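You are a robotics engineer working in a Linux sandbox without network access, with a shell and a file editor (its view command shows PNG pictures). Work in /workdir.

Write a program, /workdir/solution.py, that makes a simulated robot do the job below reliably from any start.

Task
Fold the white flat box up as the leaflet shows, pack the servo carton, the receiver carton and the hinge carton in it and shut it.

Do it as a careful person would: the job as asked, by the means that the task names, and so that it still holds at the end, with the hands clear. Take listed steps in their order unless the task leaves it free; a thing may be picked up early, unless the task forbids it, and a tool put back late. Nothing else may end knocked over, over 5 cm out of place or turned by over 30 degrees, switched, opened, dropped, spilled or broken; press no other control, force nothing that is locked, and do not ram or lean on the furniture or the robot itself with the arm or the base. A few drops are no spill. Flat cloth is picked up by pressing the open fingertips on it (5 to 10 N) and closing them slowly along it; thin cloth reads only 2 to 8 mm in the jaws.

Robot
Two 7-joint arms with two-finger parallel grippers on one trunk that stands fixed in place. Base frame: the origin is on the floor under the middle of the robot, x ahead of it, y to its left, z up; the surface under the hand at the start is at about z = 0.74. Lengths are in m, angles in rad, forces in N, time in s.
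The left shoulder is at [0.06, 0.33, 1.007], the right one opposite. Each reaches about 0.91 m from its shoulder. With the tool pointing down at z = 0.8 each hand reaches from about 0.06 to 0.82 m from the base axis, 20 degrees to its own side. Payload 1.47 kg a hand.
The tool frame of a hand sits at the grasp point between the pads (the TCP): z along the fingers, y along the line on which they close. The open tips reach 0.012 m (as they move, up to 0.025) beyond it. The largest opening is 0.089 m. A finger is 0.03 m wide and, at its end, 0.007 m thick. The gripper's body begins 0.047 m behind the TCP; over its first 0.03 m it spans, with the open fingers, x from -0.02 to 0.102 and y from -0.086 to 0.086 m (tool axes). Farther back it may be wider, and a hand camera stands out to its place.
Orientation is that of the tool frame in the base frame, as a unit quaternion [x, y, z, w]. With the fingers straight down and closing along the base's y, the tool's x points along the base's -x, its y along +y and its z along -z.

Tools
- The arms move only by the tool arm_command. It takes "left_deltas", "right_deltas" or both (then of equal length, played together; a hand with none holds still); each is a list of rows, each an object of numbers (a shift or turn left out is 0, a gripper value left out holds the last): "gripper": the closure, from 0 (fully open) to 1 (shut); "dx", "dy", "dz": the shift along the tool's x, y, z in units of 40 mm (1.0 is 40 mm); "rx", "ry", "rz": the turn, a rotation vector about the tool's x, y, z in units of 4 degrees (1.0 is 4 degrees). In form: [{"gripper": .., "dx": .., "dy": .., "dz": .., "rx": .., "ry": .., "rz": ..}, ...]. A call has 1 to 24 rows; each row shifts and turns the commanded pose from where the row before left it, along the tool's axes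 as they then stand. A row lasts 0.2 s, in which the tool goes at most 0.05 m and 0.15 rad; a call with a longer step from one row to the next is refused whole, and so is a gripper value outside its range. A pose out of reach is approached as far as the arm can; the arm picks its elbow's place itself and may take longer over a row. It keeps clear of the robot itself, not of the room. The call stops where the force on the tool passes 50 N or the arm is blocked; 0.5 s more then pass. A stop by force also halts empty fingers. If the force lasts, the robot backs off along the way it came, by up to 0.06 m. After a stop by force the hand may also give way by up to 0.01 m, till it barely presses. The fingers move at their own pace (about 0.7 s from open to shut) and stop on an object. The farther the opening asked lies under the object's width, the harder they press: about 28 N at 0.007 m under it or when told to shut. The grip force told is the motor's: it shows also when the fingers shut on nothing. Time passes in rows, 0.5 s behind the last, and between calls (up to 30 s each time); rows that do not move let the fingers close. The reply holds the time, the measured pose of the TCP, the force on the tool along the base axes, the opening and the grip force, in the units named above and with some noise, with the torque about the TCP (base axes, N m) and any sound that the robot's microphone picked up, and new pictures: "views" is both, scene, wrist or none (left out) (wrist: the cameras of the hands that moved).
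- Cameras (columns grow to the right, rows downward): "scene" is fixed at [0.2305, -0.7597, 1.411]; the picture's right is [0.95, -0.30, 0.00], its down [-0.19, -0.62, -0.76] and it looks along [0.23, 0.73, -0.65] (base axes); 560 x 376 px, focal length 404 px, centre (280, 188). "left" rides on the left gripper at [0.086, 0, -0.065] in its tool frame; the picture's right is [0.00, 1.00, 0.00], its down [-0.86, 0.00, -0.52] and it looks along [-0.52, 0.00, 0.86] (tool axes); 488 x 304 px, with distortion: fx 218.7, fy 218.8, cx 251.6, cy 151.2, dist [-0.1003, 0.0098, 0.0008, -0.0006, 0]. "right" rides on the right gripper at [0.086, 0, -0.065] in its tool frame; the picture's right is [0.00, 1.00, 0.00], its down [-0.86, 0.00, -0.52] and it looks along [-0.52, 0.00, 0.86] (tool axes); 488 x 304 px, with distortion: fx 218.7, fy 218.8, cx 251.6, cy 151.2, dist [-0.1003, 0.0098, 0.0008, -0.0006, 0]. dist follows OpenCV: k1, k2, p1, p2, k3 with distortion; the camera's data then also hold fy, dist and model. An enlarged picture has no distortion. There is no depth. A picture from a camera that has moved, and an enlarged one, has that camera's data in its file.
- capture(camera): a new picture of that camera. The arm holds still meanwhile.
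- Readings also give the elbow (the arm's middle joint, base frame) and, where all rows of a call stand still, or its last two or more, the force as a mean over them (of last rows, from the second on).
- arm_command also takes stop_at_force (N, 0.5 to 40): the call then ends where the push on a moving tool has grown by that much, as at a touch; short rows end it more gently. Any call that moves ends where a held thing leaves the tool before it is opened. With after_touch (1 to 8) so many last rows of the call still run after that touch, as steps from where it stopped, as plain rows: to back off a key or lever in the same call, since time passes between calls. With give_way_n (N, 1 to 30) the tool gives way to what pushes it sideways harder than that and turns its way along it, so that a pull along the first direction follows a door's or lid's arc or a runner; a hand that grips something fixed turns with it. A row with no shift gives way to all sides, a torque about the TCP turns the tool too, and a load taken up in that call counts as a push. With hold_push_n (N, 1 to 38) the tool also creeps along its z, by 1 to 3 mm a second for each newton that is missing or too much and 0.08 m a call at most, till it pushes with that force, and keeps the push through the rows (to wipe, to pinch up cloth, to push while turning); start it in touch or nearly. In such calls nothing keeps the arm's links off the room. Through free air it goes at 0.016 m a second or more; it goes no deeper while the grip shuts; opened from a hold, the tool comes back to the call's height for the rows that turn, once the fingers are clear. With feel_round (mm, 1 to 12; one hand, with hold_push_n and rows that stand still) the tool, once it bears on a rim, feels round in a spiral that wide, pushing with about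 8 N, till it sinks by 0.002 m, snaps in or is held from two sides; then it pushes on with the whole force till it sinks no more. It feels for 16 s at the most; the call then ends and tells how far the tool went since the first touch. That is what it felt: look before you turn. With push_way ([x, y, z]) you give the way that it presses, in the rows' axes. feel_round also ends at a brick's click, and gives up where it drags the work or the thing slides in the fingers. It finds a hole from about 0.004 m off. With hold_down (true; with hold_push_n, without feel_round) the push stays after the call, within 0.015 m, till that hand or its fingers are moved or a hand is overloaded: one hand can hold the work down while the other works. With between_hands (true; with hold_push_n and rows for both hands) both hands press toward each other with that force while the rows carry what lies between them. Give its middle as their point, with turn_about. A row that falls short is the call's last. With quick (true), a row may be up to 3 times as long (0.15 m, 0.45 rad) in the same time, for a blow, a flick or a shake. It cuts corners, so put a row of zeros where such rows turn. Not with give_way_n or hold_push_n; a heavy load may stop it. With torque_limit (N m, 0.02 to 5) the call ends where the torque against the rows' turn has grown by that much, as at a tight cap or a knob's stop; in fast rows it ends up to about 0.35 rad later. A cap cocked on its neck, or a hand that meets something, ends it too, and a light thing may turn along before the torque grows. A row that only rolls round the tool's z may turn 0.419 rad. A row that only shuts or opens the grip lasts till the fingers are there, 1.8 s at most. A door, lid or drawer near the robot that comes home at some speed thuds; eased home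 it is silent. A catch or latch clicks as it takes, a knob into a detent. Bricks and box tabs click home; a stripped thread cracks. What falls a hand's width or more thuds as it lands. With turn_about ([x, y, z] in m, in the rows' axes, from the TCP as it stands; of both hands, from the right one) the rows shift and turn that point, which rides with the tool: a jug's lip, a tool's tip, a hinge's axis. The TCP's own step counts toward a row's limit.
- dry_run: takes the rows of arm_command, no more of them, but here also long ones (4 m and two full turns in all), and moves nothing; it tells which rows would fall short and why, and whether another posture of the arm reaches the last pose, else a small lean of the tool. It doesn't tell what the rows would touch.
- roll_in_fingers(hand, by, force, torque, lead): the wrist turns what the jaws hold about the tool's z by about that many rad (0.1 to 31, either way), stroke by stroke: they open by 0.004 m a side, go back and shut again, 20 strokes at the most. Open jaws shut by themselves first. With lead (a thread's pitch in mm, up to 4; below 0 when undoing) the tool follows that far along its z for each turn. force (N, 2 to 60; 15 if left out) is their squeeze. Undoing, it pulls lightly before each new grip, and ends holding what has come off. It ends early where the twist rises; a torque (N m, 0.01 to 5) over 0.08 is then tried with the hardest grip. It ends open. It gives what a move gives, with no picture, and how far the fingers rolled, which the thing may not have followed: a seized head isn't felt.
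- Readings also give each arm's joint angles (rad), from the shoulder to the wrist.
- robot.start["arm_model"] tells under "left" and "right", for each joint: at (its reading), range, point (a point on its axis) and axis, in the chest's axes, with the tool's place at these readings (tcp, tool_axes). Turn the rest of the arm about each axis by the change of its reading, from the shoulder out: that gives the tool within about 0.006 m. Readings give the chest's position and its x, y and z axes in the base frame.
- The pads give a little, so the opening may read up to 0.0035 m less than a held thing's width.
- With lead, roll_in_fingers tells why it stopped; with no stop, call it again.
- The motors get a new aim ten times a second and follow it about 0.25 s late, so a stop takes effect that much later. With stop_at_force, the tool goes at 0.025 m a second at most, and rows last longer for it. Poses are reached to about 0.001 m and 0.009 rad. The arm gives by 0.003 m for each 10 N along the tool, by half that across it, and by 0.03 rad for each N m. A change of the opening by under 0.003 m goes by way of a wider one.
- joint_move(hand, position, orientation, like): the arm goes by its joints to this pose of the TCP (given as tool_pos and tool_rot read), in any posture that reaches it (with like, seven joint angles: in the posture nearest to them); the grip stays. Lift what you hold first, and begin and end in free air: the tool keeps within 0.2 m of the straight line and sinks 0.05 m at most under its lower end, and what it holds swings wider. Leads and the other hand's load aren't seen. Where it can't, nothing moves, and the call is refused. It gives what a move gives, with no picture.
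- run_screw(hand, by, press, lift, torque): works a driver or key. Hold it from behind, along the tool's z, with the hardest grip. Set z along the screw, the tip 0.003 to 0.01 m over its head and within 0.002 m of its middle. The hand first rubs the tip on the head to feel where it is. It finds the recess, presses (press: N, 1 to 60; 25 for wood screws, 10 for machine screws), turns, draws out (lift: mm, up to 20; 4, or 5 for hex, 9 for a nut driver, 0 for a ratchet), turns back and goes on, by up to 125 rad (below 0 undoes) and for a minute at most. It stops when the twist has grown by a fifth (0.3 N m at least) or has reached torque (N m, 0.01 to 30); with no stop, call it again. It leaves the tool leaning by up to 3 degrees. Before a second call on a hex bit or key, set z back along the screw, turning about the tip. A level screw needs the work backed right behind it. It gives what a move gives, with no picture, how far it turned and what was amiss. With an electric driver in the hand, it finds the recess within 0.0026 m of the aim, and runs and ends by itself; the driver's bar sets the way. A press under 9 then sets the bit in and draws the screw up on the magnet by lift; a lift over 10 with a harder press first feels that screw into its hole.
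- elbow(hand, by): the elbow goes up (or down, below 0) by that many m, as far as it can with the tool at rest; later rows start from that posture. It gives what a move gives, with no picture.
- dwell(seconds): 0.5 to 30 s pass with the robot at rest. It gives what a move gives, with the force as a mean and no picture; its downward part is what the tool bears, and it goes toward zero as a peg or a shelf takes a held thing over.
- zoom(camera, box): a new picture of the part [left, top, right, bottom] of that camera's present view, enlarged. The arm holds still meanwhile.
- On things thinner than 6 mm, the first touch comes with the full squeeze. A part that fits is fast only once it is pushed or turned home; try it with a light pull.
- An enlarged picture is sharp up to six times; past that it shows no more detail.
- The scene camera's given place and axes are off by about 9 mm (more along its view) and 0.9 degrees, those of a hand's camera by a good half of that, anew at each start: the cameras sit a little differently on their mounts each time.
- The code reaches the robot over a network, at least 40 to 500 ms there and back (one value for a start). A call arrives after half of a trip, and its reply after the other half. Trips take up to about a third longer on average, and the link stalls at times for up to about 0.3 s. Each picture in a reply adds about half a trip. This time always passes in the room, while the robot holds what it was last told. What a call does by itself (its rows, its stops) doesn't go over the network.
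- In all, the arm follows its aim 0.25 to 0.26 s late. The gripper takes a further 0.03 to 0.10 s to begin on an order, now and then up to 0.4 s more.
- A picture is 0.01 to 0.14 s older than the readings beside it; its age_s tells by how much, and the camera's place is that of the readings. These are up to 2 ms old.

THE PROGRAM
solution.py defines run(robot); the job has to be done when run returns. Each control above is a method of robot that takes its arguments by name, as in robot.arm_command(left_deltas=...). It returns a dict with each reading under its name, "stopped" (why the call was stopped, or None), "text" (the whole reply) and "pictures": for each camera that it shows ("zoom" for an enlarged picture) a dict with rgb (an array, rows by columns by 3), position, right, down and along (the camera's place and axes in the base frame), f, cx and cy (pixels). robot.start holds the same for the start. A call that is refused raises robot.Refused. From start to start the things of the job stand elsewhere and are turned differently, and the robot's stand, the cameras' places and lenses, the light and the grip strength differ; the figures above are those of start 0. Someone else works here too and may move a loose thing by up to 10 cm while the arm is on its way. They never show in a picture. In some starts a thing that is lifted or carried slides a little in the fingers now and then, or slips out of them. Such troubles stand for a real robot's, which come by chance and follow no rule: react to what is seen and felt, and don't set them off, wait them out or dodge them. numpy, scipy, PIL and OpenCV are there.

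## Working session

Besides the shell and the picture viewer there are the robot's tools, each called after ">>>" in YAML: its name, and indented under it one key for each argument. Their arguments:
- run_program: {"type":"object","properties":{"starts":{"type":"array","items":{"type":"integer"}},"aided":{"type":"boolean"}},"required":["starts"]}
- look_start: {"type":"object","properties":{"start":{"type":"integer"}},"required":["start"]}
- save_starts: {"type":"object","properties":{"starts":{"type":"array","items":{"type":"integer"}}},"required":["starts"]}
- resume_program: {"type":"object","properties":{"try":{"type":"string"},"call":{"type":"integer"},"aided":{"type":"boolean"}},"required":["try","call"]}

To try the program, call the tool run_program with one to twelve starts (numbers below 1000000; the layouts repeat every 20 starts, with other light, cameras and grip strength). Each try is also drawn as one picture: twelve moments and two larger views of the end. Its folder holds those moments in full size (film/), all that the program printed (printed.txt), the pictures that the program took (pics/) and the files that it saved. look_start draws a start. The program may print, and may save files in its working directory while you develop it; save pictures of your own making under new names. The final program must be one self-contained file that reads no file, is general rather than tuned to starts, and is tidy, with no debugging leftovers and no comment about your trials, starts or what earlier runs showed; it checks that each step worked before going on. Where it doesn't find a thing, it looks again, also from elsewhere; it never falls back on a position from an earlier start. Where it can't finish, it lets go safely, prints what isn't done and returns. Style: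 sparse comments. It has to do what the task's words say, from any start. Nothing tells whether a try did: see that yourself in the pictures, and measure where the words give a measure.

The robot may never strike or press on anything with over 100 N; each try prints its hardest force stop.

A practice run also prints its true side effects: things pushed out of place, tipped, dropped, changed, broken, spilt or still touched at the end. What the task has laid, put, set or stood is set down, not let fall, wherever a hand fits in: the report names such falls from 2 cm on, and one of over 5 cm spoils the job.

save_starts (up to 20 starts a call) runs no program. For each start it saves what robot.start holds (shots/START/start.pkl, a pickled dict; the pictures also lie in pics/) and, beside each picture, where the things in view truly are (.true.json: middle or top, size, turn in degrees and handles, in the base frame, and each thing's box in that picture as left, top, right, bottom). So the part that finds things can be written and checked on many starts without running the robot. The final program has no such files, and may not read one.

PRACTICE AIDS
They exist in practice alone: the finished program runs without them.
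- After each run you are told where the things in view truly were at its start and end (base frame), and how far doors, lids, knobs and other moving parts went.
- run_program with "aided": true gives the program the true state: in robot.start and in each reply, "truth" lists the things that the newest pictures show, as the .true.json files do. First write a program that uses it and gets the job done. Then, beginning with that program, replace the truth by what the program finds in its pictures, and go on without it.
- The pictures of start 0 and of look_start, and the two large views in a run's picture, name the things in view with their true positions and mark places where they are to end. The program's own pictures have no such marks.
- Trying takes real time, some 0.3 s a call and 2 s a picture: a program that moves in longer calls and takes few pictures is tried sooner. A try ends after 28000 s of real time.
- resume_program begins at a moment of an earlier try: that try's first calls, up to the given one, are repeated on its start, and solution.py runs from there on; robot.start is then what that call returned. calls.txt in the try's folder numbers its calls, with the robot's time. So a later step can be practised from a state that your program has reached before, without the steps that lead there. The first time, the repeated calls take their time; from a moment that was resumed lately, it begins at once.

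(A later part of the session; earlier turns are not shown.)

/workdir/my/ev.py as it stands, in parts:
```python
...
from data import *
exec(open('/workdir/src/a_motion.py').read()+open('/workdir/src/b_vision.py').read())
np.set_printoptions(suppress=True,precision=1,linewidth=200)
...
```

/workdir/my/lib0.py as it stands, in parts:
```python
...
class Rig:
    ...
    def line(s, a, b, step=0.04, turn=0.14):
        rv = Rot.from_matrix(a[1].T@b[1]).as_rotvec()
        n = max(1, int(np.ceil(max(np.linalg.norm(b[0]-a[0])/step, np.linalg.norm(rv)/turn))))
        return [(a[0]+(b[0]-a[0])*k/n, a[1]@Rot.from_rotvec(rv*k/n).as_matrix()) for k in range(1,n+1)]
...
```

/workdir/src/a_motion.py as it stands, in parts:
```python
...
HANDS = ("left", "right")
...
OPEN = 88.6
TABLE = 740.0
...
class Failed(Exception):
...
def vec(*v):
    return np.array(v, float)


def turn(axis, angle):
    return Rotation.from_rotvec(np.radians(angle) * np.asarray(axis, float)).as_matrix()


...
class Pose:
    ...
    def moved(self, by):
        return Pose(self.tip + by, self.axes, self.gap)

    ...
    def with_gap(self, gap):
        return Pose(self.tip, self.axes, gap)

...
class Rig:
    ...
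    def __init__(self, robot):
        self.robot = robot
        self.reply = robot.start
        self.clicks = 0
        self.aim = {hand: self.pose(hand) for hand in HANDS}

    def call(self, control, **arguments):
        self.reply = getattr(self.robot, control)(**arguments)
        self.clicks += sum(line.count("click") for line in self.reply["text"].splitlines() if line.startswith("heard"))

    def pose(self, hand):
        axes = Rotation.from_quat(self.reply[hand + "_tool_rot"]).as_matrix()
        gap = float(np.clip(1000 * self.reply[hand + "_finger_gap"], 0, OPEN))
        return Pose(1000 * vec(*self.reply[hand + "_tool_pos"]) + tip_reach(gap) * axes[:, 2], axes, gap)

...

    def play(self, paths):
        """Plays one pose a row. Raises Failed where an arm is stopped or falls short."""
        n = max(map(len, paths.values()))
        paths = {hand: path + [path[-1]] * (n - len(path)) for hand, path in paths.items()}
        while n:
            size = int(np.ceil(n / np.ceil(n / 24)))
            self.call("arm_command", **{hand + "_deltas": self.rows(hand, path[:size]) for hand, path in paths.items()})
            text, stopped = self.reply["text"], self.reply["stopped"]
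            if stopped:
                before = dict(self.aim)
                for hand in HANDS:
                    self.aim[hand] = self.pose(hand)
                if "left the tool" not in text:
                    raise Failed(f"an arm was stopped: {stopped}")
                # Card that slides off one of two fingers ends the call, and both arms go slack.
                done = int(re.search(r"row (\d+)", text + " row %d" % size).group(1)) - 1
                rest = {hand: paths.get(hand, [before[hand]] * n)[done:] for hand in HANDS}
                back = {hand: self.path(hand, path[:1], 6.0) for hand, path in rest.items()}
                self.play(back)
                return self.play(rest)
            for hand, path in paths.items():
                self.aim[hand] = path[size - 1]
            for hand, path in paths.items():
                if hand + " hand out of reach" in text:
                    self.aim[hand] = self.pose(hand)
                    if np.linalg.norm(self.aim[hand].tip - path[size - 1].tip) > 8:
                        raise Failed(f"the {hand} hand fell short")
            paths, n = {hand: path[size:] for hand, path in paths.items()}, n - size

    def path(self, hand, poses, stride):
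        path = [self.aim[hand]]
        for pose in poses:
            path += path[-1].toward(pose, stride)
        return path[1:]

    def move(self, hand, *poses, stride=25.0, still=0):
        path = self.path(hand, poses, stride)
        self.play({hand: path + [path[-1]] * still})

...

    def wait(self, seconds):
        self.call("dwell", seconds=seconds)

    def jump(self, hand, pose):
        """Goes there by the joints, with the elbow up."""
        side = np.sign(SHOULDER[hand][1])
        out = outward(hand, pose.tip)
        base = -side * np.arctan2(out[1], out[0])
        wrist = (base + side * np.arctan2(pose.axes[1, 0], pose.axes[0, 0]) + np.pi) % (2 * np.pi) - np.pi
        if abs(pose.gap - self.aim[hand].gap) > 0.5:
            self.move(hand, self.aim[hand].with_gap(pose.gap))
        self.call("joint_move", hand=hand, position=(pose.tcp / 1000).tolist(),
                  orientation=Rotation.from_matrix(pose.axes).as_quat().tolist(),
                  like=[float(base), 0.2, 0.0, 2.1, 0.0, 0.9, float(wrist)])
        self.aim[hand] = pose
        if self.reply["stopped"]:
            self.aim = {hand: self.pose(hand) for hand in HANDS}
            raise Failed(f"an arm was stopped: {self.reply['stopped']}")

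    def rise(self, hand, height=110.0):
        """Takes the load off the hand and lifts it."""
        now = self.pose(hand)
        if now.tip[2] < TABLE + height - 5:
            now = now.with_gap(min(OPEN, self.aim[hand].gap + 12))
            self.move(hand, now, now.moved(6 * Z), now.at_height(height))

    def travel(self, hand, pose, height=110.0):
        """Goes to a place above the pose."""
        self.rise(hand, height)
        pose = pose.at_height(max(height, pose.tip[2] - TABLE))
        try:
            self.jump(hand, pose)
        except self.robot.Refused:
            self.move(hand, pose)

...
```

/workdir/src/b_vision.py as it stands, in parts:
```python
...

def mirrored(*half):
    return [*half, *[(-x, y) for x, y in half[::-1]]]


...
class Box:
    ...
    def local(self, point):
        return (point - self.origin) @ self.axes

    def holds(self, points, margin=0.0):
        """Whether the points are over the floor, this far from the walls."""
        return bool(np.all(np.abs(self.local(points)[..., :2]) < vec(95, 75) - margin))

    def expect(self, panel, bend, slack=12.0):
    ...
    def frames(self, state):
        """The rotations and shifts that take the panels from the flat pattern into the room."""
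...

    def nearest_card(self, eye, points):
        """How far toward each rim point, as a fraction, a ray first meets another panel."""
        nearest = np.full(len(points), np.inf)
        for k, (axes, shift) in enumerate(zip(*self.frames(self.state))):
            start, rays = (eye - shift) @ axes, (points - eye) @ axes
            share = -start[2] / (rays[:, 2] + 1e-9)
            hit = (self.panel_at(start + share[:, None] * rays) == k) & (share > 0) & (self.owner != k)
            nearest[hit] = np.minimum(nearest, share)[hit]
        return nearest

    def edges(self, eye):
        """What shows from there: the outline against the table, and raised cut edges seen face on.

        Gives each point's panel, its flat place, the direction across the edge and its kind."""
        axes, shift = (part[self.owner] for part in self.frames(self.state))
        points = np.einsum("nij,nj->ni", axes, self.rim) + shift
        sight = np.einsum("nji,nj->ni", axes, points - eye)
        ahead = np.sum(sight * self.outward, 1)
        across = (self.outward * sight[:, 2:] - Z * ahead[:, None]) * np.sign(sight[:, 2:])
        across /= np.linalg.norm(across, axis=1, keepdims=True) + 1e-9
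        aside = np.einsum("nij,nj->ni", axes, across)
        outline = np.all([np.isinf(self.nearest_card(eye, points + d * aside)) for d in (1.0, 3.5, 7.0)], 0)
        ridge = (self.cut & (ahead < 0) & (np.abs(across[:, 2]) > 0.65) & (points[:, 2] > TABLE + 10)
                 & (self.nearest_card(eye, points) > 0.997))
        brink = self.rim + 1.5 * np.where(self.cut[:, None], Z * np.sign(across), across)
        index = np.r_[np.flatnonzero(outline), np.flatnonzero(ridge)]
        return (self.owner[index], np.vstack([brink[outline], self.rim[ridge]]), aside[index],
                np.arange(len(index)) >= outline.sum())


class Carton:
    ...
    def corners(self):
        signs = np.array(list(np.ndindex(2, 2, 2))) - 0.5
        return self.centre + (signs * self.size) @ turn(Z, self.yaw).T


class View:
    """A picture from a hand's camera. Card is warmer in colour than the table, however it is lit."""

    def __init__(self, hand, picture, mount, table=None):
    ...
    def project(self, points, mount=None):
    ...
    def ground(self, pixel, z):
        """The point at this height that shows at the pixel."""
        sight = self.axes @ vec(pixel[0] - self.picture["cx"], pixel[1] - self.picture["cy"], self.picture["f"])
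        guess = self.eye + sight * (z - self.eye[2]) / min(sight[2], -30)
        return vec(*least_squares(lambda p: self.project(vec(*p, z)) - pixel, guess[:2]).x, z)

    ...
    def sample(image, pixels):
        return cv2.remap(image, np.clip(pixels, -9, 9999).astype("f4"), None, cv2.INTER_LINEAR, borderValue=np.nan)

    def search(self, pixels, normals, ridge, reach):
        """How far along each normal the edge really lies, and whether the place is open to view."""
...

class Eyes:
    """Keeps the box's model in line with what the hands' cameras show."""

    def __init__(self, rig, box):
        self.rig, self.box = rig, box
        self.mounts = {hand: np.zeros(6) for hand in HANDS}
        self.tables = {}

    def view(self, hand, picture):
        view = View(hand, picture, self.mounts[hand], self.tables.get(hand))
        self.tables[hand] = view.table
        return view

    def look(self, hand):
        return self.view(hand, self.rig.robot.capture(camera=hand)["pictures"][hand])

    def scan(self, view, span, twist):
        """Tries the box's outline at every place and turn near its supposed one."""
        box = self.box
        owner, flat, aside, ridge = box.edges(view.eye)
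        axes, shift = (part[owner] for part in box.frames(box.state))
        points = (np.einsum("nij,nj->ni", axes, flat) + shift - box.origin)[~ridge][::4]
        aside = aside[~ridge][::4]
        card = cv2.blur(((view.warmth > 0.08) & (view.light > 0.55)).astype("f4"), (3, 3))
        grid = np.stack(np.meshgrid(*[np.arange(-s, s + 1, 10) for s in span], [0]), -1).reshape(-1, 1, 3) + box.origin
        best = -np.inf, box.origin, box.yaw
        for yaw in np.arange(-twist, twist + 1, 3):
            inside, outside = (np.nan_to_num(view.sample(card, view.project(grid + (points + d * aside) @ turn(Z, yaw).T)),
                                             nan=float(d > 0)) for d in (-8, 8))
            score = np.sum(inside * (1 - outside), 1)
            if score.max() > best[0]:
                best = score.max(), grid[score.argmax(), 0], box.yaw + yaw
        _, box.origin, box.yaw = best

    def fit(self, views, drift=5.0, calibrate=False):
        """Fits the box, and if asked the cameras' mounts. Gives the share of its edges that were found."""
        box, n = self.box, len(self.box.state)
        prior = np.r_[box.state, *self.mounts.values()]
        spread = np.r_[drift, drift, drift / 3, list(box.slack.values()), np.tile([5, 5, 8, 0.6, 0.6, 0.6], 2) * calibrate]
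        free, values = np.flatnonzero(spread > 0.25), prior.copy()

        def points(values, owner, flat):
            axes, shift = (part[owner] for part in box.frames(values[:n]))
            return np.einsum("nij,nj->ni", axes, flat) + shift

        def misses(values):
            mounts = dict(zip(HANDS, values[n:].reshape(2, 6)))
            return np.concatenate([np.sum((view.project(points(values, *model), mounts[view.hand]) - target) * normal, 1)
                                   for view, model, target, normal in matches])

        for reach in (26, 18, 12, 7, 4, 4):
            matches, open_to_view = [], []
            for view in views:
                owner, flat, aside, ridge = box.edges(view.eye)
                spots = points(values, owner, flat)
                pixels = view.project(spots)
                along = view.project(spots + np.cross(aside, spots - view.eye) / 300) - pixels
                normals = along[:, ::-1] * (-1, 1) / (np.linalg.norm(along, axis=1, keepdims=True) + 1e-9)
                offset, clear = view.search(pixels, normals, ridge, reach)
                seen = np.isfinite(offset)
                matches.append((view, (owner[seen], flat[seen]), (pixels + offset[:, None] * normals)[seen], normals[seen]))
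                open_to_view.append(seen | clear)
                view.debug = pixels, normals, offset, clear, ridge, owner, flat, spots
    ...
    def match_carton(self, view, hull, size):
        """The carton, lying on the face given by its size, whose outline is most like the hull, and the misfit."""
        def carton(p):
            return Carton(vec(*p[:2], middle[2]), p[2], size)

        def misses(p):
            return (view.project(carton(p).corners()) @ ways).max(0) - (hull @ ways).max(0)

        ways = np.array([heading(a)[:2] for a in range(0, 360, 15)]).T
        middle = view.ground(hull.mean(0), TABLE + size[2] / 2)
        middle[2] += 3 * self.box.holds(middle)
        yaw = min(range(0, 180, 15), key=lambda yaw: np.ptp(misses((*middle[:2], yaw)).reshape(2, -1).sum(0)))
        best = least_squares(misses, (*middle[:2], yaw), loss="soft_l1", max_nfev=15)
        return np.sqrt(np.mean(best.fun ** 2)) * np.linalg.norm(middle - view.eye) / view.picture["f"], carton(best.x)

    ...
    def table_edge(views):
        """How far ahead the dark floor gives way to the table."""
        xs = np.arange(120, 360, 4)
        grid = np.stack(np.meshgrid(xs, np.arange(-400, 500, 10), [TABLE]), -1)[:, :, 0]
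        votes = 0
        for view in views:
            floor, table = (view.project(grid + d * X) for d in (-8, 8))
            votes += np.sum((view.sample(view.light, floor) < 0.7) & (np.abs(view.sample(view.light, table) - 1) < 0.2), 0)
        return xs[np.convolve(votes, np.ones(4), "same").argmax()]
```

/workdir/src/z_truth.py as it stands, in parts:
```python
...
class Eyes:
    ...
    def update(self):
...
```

```bash
cd /workdir && python3 - <<'E'
s=open('src/a_motion.py').read()
a=s.index('    def play(self, paths):'); b=s.index('    def path(self, hand')
s=s[:a]+'''    def play(self, paths, resumes=3):
        """Plays one pose a row. Raises Failed where an arm is stopped or falls short."""
        n = max(map(len, paths.values()))
        paths = {hand: path + [path[-1]] * (n - len(path)) for hand, path in paths.items()}
        while n:
            size, before = int(np.ceil(n / np.ceil(n / 24))), dict(self.aim)
            rows = {hand + "_deltas": self.rows(hand, path[:size]) for hand, path in paths.items()}
            self.aim.update({hand: path[size - 1] for hand, path in paths.items()})
            stopped, text = self.call("arm_command", **rows), self.reply["text"]
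            if stopped and (self.laden or not resumes or "left the tool" not in text):
                raise Failed(f"an arm was stopped: {stopped}")
            if stopped:
                # Card that slides off one of two fingers ends the call, and both arms go slack.
                done = int(re.search(r"row (\\d+)", f"{text} row {size}").group(1)) - 1
                rest = {hand: paths.get(hand, [before[hand]] * n)[done:] for hand in HANDS}
                self.play({hand: self.path(hand, path[:1], 6.0) for hand, path in rest.items()}, resumes - 1)
                return self.play(rest, resumes - 1)
            for hand, path in paths.items():
                if hand + " hand out of reach" in text:
                    self.aim[hand] = self.pose(hand).with_gap(path[size - 1].gap)
                    if np.linalg.norm(self.aim[hand].tip - path[size - 1].tip) > 8:
                        raise Failed(f"the {hand} hand fell short")
            paths, n = {hand: path[size:] for hand, path in paths.items()}, n - size

'''+s[b:]
s=s.replace('''        self.clicks = 0
        self.aim =''','''        self.clicks = 0
        self.laden = False
        self.aim =''')
s=s.replace('''    def call(self, control, **arguments):
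        self.reply = getattr(self.robot, control)(**arguments)
        self.clicks += sum(line.count("click") for line in self.reply["text"].splitlines() if line.startswith("heard"))
''','''    def call(self, control, **arguments):
        """Runs a control and tells why it was stopped, if it was."""
        self.reply = getattr(self.robot, control)(**arguments)
        self.clicks += sum(line.count("click") for line in self.reply["text"].splitlines() if line.startswith("heard"))
        if self.reply["stopped"]:
            self.aim = {hand: self.pose(hand) for hand in HANDS}
        return self.reply["stopped"]
''')
s=s.replace('''        self.aim[hand] = pose
        if self.reply["stopped"]:
            self.aim = {hand: self.pose(hand) for hand in HANDS}
            raise Failed(f"an arm was stopped: {self.reply['stopped']}")
''','''        if self.reply["stopped"]:
            raise Failed(f"an arm was stopped: {self.reply['stopped']}")
        self.aim[hand] = pose
''')
s=s.replace('''            rows = {hand + "_deltas": self.rows(hand, path[:size]) for hand, path in paths.items()}
            self.aim.update({hand: path[size - 1] for hand, path in paths.items()})
            stopped, text = self.call("arm_command", **rows), self.reply["text"]
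''','''            rows = {hand + "_deltas": self.rows(hand, path[:size]) for hand, path in paths.items()}
            stopped, text = self.call("arm_command", **rows), self.reply["text"]
''')
s=s.replace('''            for hand, path in paths.items():
                if hand + " hand out of reach" in text:
                    self.aim[hand] = self.pose(hand).with_gap(path[size - 1].gap)
''','''            for hand, path in paths.items():
                self.aim[hand] = path[size - 1]
            for hand, path in paths.items():
                if hand + " hand out of reach" in text:
                    self.aim[hand] = self.pose(hand)
''')
s=s.replace('''    def wait(self, seconds):''','''    def grope(self, hand, pose):
        """Goes slowly toward the pose, and stops at a touch."""
        if not self.call("arm_command", stop_at_force=4, **{hand + "_deltas": self.rows(hand, self.path(hand, [pose], 2.5))}):
            self.aim[hand] = pose

    def wait(self, seconds):''')
s=s.replace('''    def travel(self, hand''','''    def withdraw(self, hand):
        """Lets go, and draws the fingers out from whatever they are in or under."""
        now = self.pose(hand)
        now = now.with_gap(min(OPEN, now.gap + 14))
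        self.move(hand, now, stride=8, still=2)
        if now.tip[2] < TABLE + 200:
            self.move(hand, now.moved(-70 * now.axes[:, 2]), stride=12)
        self.rise(hand)

    def travel(self, hand''')
open('src/a_motion.py','w').write(s)

s=open('src/b_vision.py').read()
s=s.replace('''    def holds(self, points, margin=0.0):
        """Whether the points are over the floor, this far from the walls."""
        return bool(np.all(np.abs(self.local(points)[..., :2]) < vec(95, 75) - margin))
''','''    def room(self, points):
        """How far inside the walls the points are."""
        return np.min(vec(96.5, 78) - np.abs(self.local(points)[..., :2]), -1)
''')
s=s.replace('3 * self.box.holds(middle)','3 * (self.box.room(middle) > 0)')
s=s.replace('''    def nearest_card(self''','''    def in_room(self, state, owner, flat):
        axes, shift = (part[owner] for part in self.frames(state))
        return np.einsum("nij,nj->ni", axes, flat) + shift

    def nearest_card(self''')
s=s.replace('''        axes, shift = (part[self.owner] for part in self.frames(self.state))
        points = np.einsum("nij,nj->ni", axes, self.rim) + shift
''','''        axes = self.frames(self.state)[0][self.owner]
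        points = self.in_room(self.state, self.owner, self.rim)
''')
s=s.replace('''        return self.centre + (signs * self.size) @ turn(Z, self.yaw).T
''','''        return self.centre + (signs * self.size) @ turn(Z, self.yaw).T

    def distance(self, points):
        beyond = np.abs((points - self.centre) @ turn(Z, self.yaw)) - vec(*self.size) / 2
        return np.linalg.norm(np.maximum(beyond[:, :2], 0), axis=1).min()
''')
a=s.index('class Eyes:'); b=s.index('    def fit(self')
s=s[:a]+'''class Eyes:
    """Keeps the box's model in line with what the hands' cameras show, and finds the cartons."""

    def __init__(self, robot, box):
        self.robot, self.box = robot, box
        self.mounts = {hand: np.zeros(6) for hand in HANDS}
        self.tables, self.doubt = {}, {}

    def view(self, hand, picture):
        view = View(hand, picture, self.mounts[hand], self.tables.get(hand))
        self.tables[hand] = view.table
        return view

    def look(self, hand):
        return self.view(hand, self.robot.capture(camera=hand)["pictures"][hand])

    def scan(self, view):
        """Tries the box's outline at every place and turn under the camera."""
        box = self.box
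        box.origin, box.yaw = view.ground((view.picture["cx"], view.picture["cy"]), TABLE) + 70 * Y, 0.0
        owner, flat, aside, ridge = box.edges(view.eye)
        points, aside = (box.in_room(box.state, owner, flat) - box.origin)[~ridge][::4], aside[~ridge][::4]
        card = cv2.blur(((view.warmth > 0.07) & (view.light > 0.55)).astype("f4"), (3, 3))
        grid = box.origin + lattice(range(-180, 181, 10), range(-220, 221, 10))[:, None]
        best = -np.inf, box.origin, box.yaw
        for yaw in range(-45, 46, 3):
            inside, outside = (np.nan_to_num(view.sample(card, view.project(grid + (points + d * aside) @ turn(Z, yaw).T)),
                                             nan=float(d > 0)) for d in (-8, 8))
            score = np.sum(inside * (1 - outside), 1)
            if score.max() > best[0]:
                best = score.max(), grid[score.argmax(), 0], yaw
        _, box.origin, box.yaw = best

    def track(self, view, panel=None, drift=5.0):
        """Fits the box, trying other bends of the panel if need be. False if the box is not there."""
        box, before = self.box, self.box.state
        best = self.fit([view], drift) + 0.03, box.state, self.doubt
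        if panel and self.doubt[panel] > 3:
            for bend in range(0, 121, 20):
                box.state = before
                box.bend[panel] = bend
                best = max(best, (self.fit([view], drift), box.state, self.doubt), key=lambda fit: fit[0])
        share, box.state, self.doubt = best
        if share < 0.48:
            box.state = before
            return False
        for name in box.panels:
            if self.doubt[name] < 3:
                box.slack[name] = min(box.slack[name], 4.0)
        return True

'''+s[b:]
s=s.replace('''        def points(values, owner, flat):
            axes, shift = (part[owner] for part in box.frames(values[:n]))
            return np.einsum("nij,nj->ni", axes, flat) + shift

''','')
s=s.replace('points(values, *model)','box.in_room(values[:n], *model)').replace('spots = points(values, owner, flat)','spots = box.in_room(values[:n], owner, flat)')
s=s.replace('''        free, values = np.flatnonzero(spread > 0.25), prior.copy()
''','''        free, values = np.flatnonzero(spread > 0.25), np.r_[box.state, *self.mounts.values()]
''').replace('''        prior = np.r_[box.state, *self.mounts.values()]
''','''        prior = np.r_[box.state, np.zeros(12)]
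''')
s=s.replace('''        xs = np.arange(120, 360, 4)
        grid = np.stack(np.meshgrid(xs, np.arange(-400, 500, 10), [TABLE]), -1)[:, :, 0]
''','''        xs = np.arange(120, 360, 4)
        grid = lattice(xs, range(-400, 500, 10)).reshape(-1, len(xs), 3) + TABLE * Z
''').replace('for d in (-8, 8))\n            votes','for d in (2, 18))\n            votes')
s=s.replace('''def mirrored(''','''def lattice(xs, ys):
    return np.array([(x, y, 0) for y in ys for x in xs], float)


def mirrored(''',1)
open('src/b_vision.py','w').write(s)
E
python3 --version; sed -n '/def fit/,$p' src/b_vision.py
```

```text
Python 3.13.15
    def fit(self, views, drift=5.0, calibrate=False):
        """Fits the box, and if asked the cameras' mounts. Gives the share of its edges that were found."""
        box, n = self.box, len(self.box.state)
        prior = np.r_[box.state, np.zeros(12)]
        spread = np.r_[drift, drift, drift / 3, list(box.slack.values()), np.tile([5, 5, 8, 0.6, 0.6, 0.6], 2) * calibrate]
        free, values = np.flatnonzero(spread > 0.25), np.r_[box.state, *self.mounts.values()]

        def misses(values):
            mounts = dict(zip(HANDS, values[n:].reshape(2, 6)))
            return np.concatenate([np.sum((view.project(box.in_room(values[:n], *model), mounts[view.hand]) - target) * normal, 1)
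                                   for view, model, target, normal in matches])

        for reach in (26, 18, 12, 7, 4, 4):
            matches, open_to_view = [], []
            for view in views:
                owner, flat, aside, ridge = box.edges(view.eye)
                spots = box.in_room(values[:n], owner, flat)
                pixels = view.project(spots)
                along = view.project(spots + np.cross(aside, spots - view.eye) / 300) - pixels
                normals = along[:, ::-1] * (-1, 1) / (np.linalg.norm(along, axis=1, keepdims=True) + 1e-9)
                offset, clear = view.search(pixels, normals, ridge, reach)
                seen = np.isfinite(offset)
                matches.append((view, (owner[seen], flat[seen]), (pixels + offset[:, None] * normals)[seen], normals[seen]))
                open_to_view.append(seen | clear)
                view.debug = pixels, normals, offset, clear, ridge, owner, flat, spots
            miss = misses(values)
            slopes = np.stack([(misses(values + 0.01 * np.eye(len(values))[k]) - miss) / 0.01 for k in free], 1)
            change, stiff = np.zeros(len(free)), np.diag(spread[free] ** -2.0)
            for width in np.geomspace(reach / 2, max(reach / 6, 0.8), 6):
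                weight = 0.25 / (1 + ((miss + slopes @ change) / width) ** 2) ** 2
                normal = slopes.T @ (weight[:, None] * slopes) + stiff
                change = np.linalg.solve(normal, stiff @ (prior - values)[free] - slopes.T @ (weight * miss))
            values[free] += change
            box.state = values[:n]
            for hand, mount in zip(HANDS, values[n:].reshape(2, 6)):
                self.mounts[hand][:] = mount
        spread[free] = np.sqrt(np.diag(np.linalg.inv(normal)))
        self.doubt = dict(zip(["x", "y", "yaw", *box.panels], spread))
        found = np.sum(np.abs(miss + slopes @ change) < 2)
        return found / max(np.concatenate(open_to_view).sum(), 40)

    def match_carton(self, view, hull, size):
        """The carton, lying on the face given by its size, whose outline is most like the hull, and the misfit."""
        def carton(p):
            return Carton(vec(*p[:2], middle[2]), p[2], size)

        def misses(p):
            return (view.project(carton(p).corners()) @ ways).max(0) - (hull @ ways).max(0)

        ways = np.array([heading(a)[:2] for a in range(0, 360, 15)]).T
        middle = view.ground(hull.mean(0), TABLE + size[2] / 2)
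        middle[2] += 3 * (self.box.room(middle) > 0)
        yaw = min(range(0, 180, 15), key=lambda yaw: np.ptp(misses((*middle[:2], yaw)).reshape(2, -1).sum(0)))
        best = least_squares(misses, (*middle[:2], yaw), loss="soft_l1", max_nfev=15)
        return np.sqrt(np.mean(best.fun ** 2)) * np.linalg.norm(middle - view.eye) / view.picture["f"], carton(best.x)

    def find_carton(self, view, name):
        (length, width, height), colour = CARTONS[name]
        fits = [(5.0, None)]
        for hull in view.patches(*colour):
            for size, handicap in (((length, width, height), 0), ((length, height, width), 1.5), ((width, height, length), 2)):
                misfit, carton = self.match_carton(view, hull, size)
                fits.append((misfit + handicap, carton))
        return min(fits, key=lambda fit: fit[0])[1]

    @staticmethod
    def table_edge(views):
        """How far ahead the dark floor gives way to the table."""
        xs = np.arange(120, 360, 4)
        grid = lattice(xs, range(-400, 500, 10)).reshape(-1, len(xs), 3) + TABLE * Z
        votes = 0
        for view in views:
            floor, table = (view.project(grid + d * X) for d in (2, 18))
            votes += np.sum((view.sample(view.light, floor) < 0.7) & (np.abs(view.sample(view.light, table) - 1) < 0.2), 0)
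        return xs[np.convolve(votes, np.ones(4), "same").argmax()]
```

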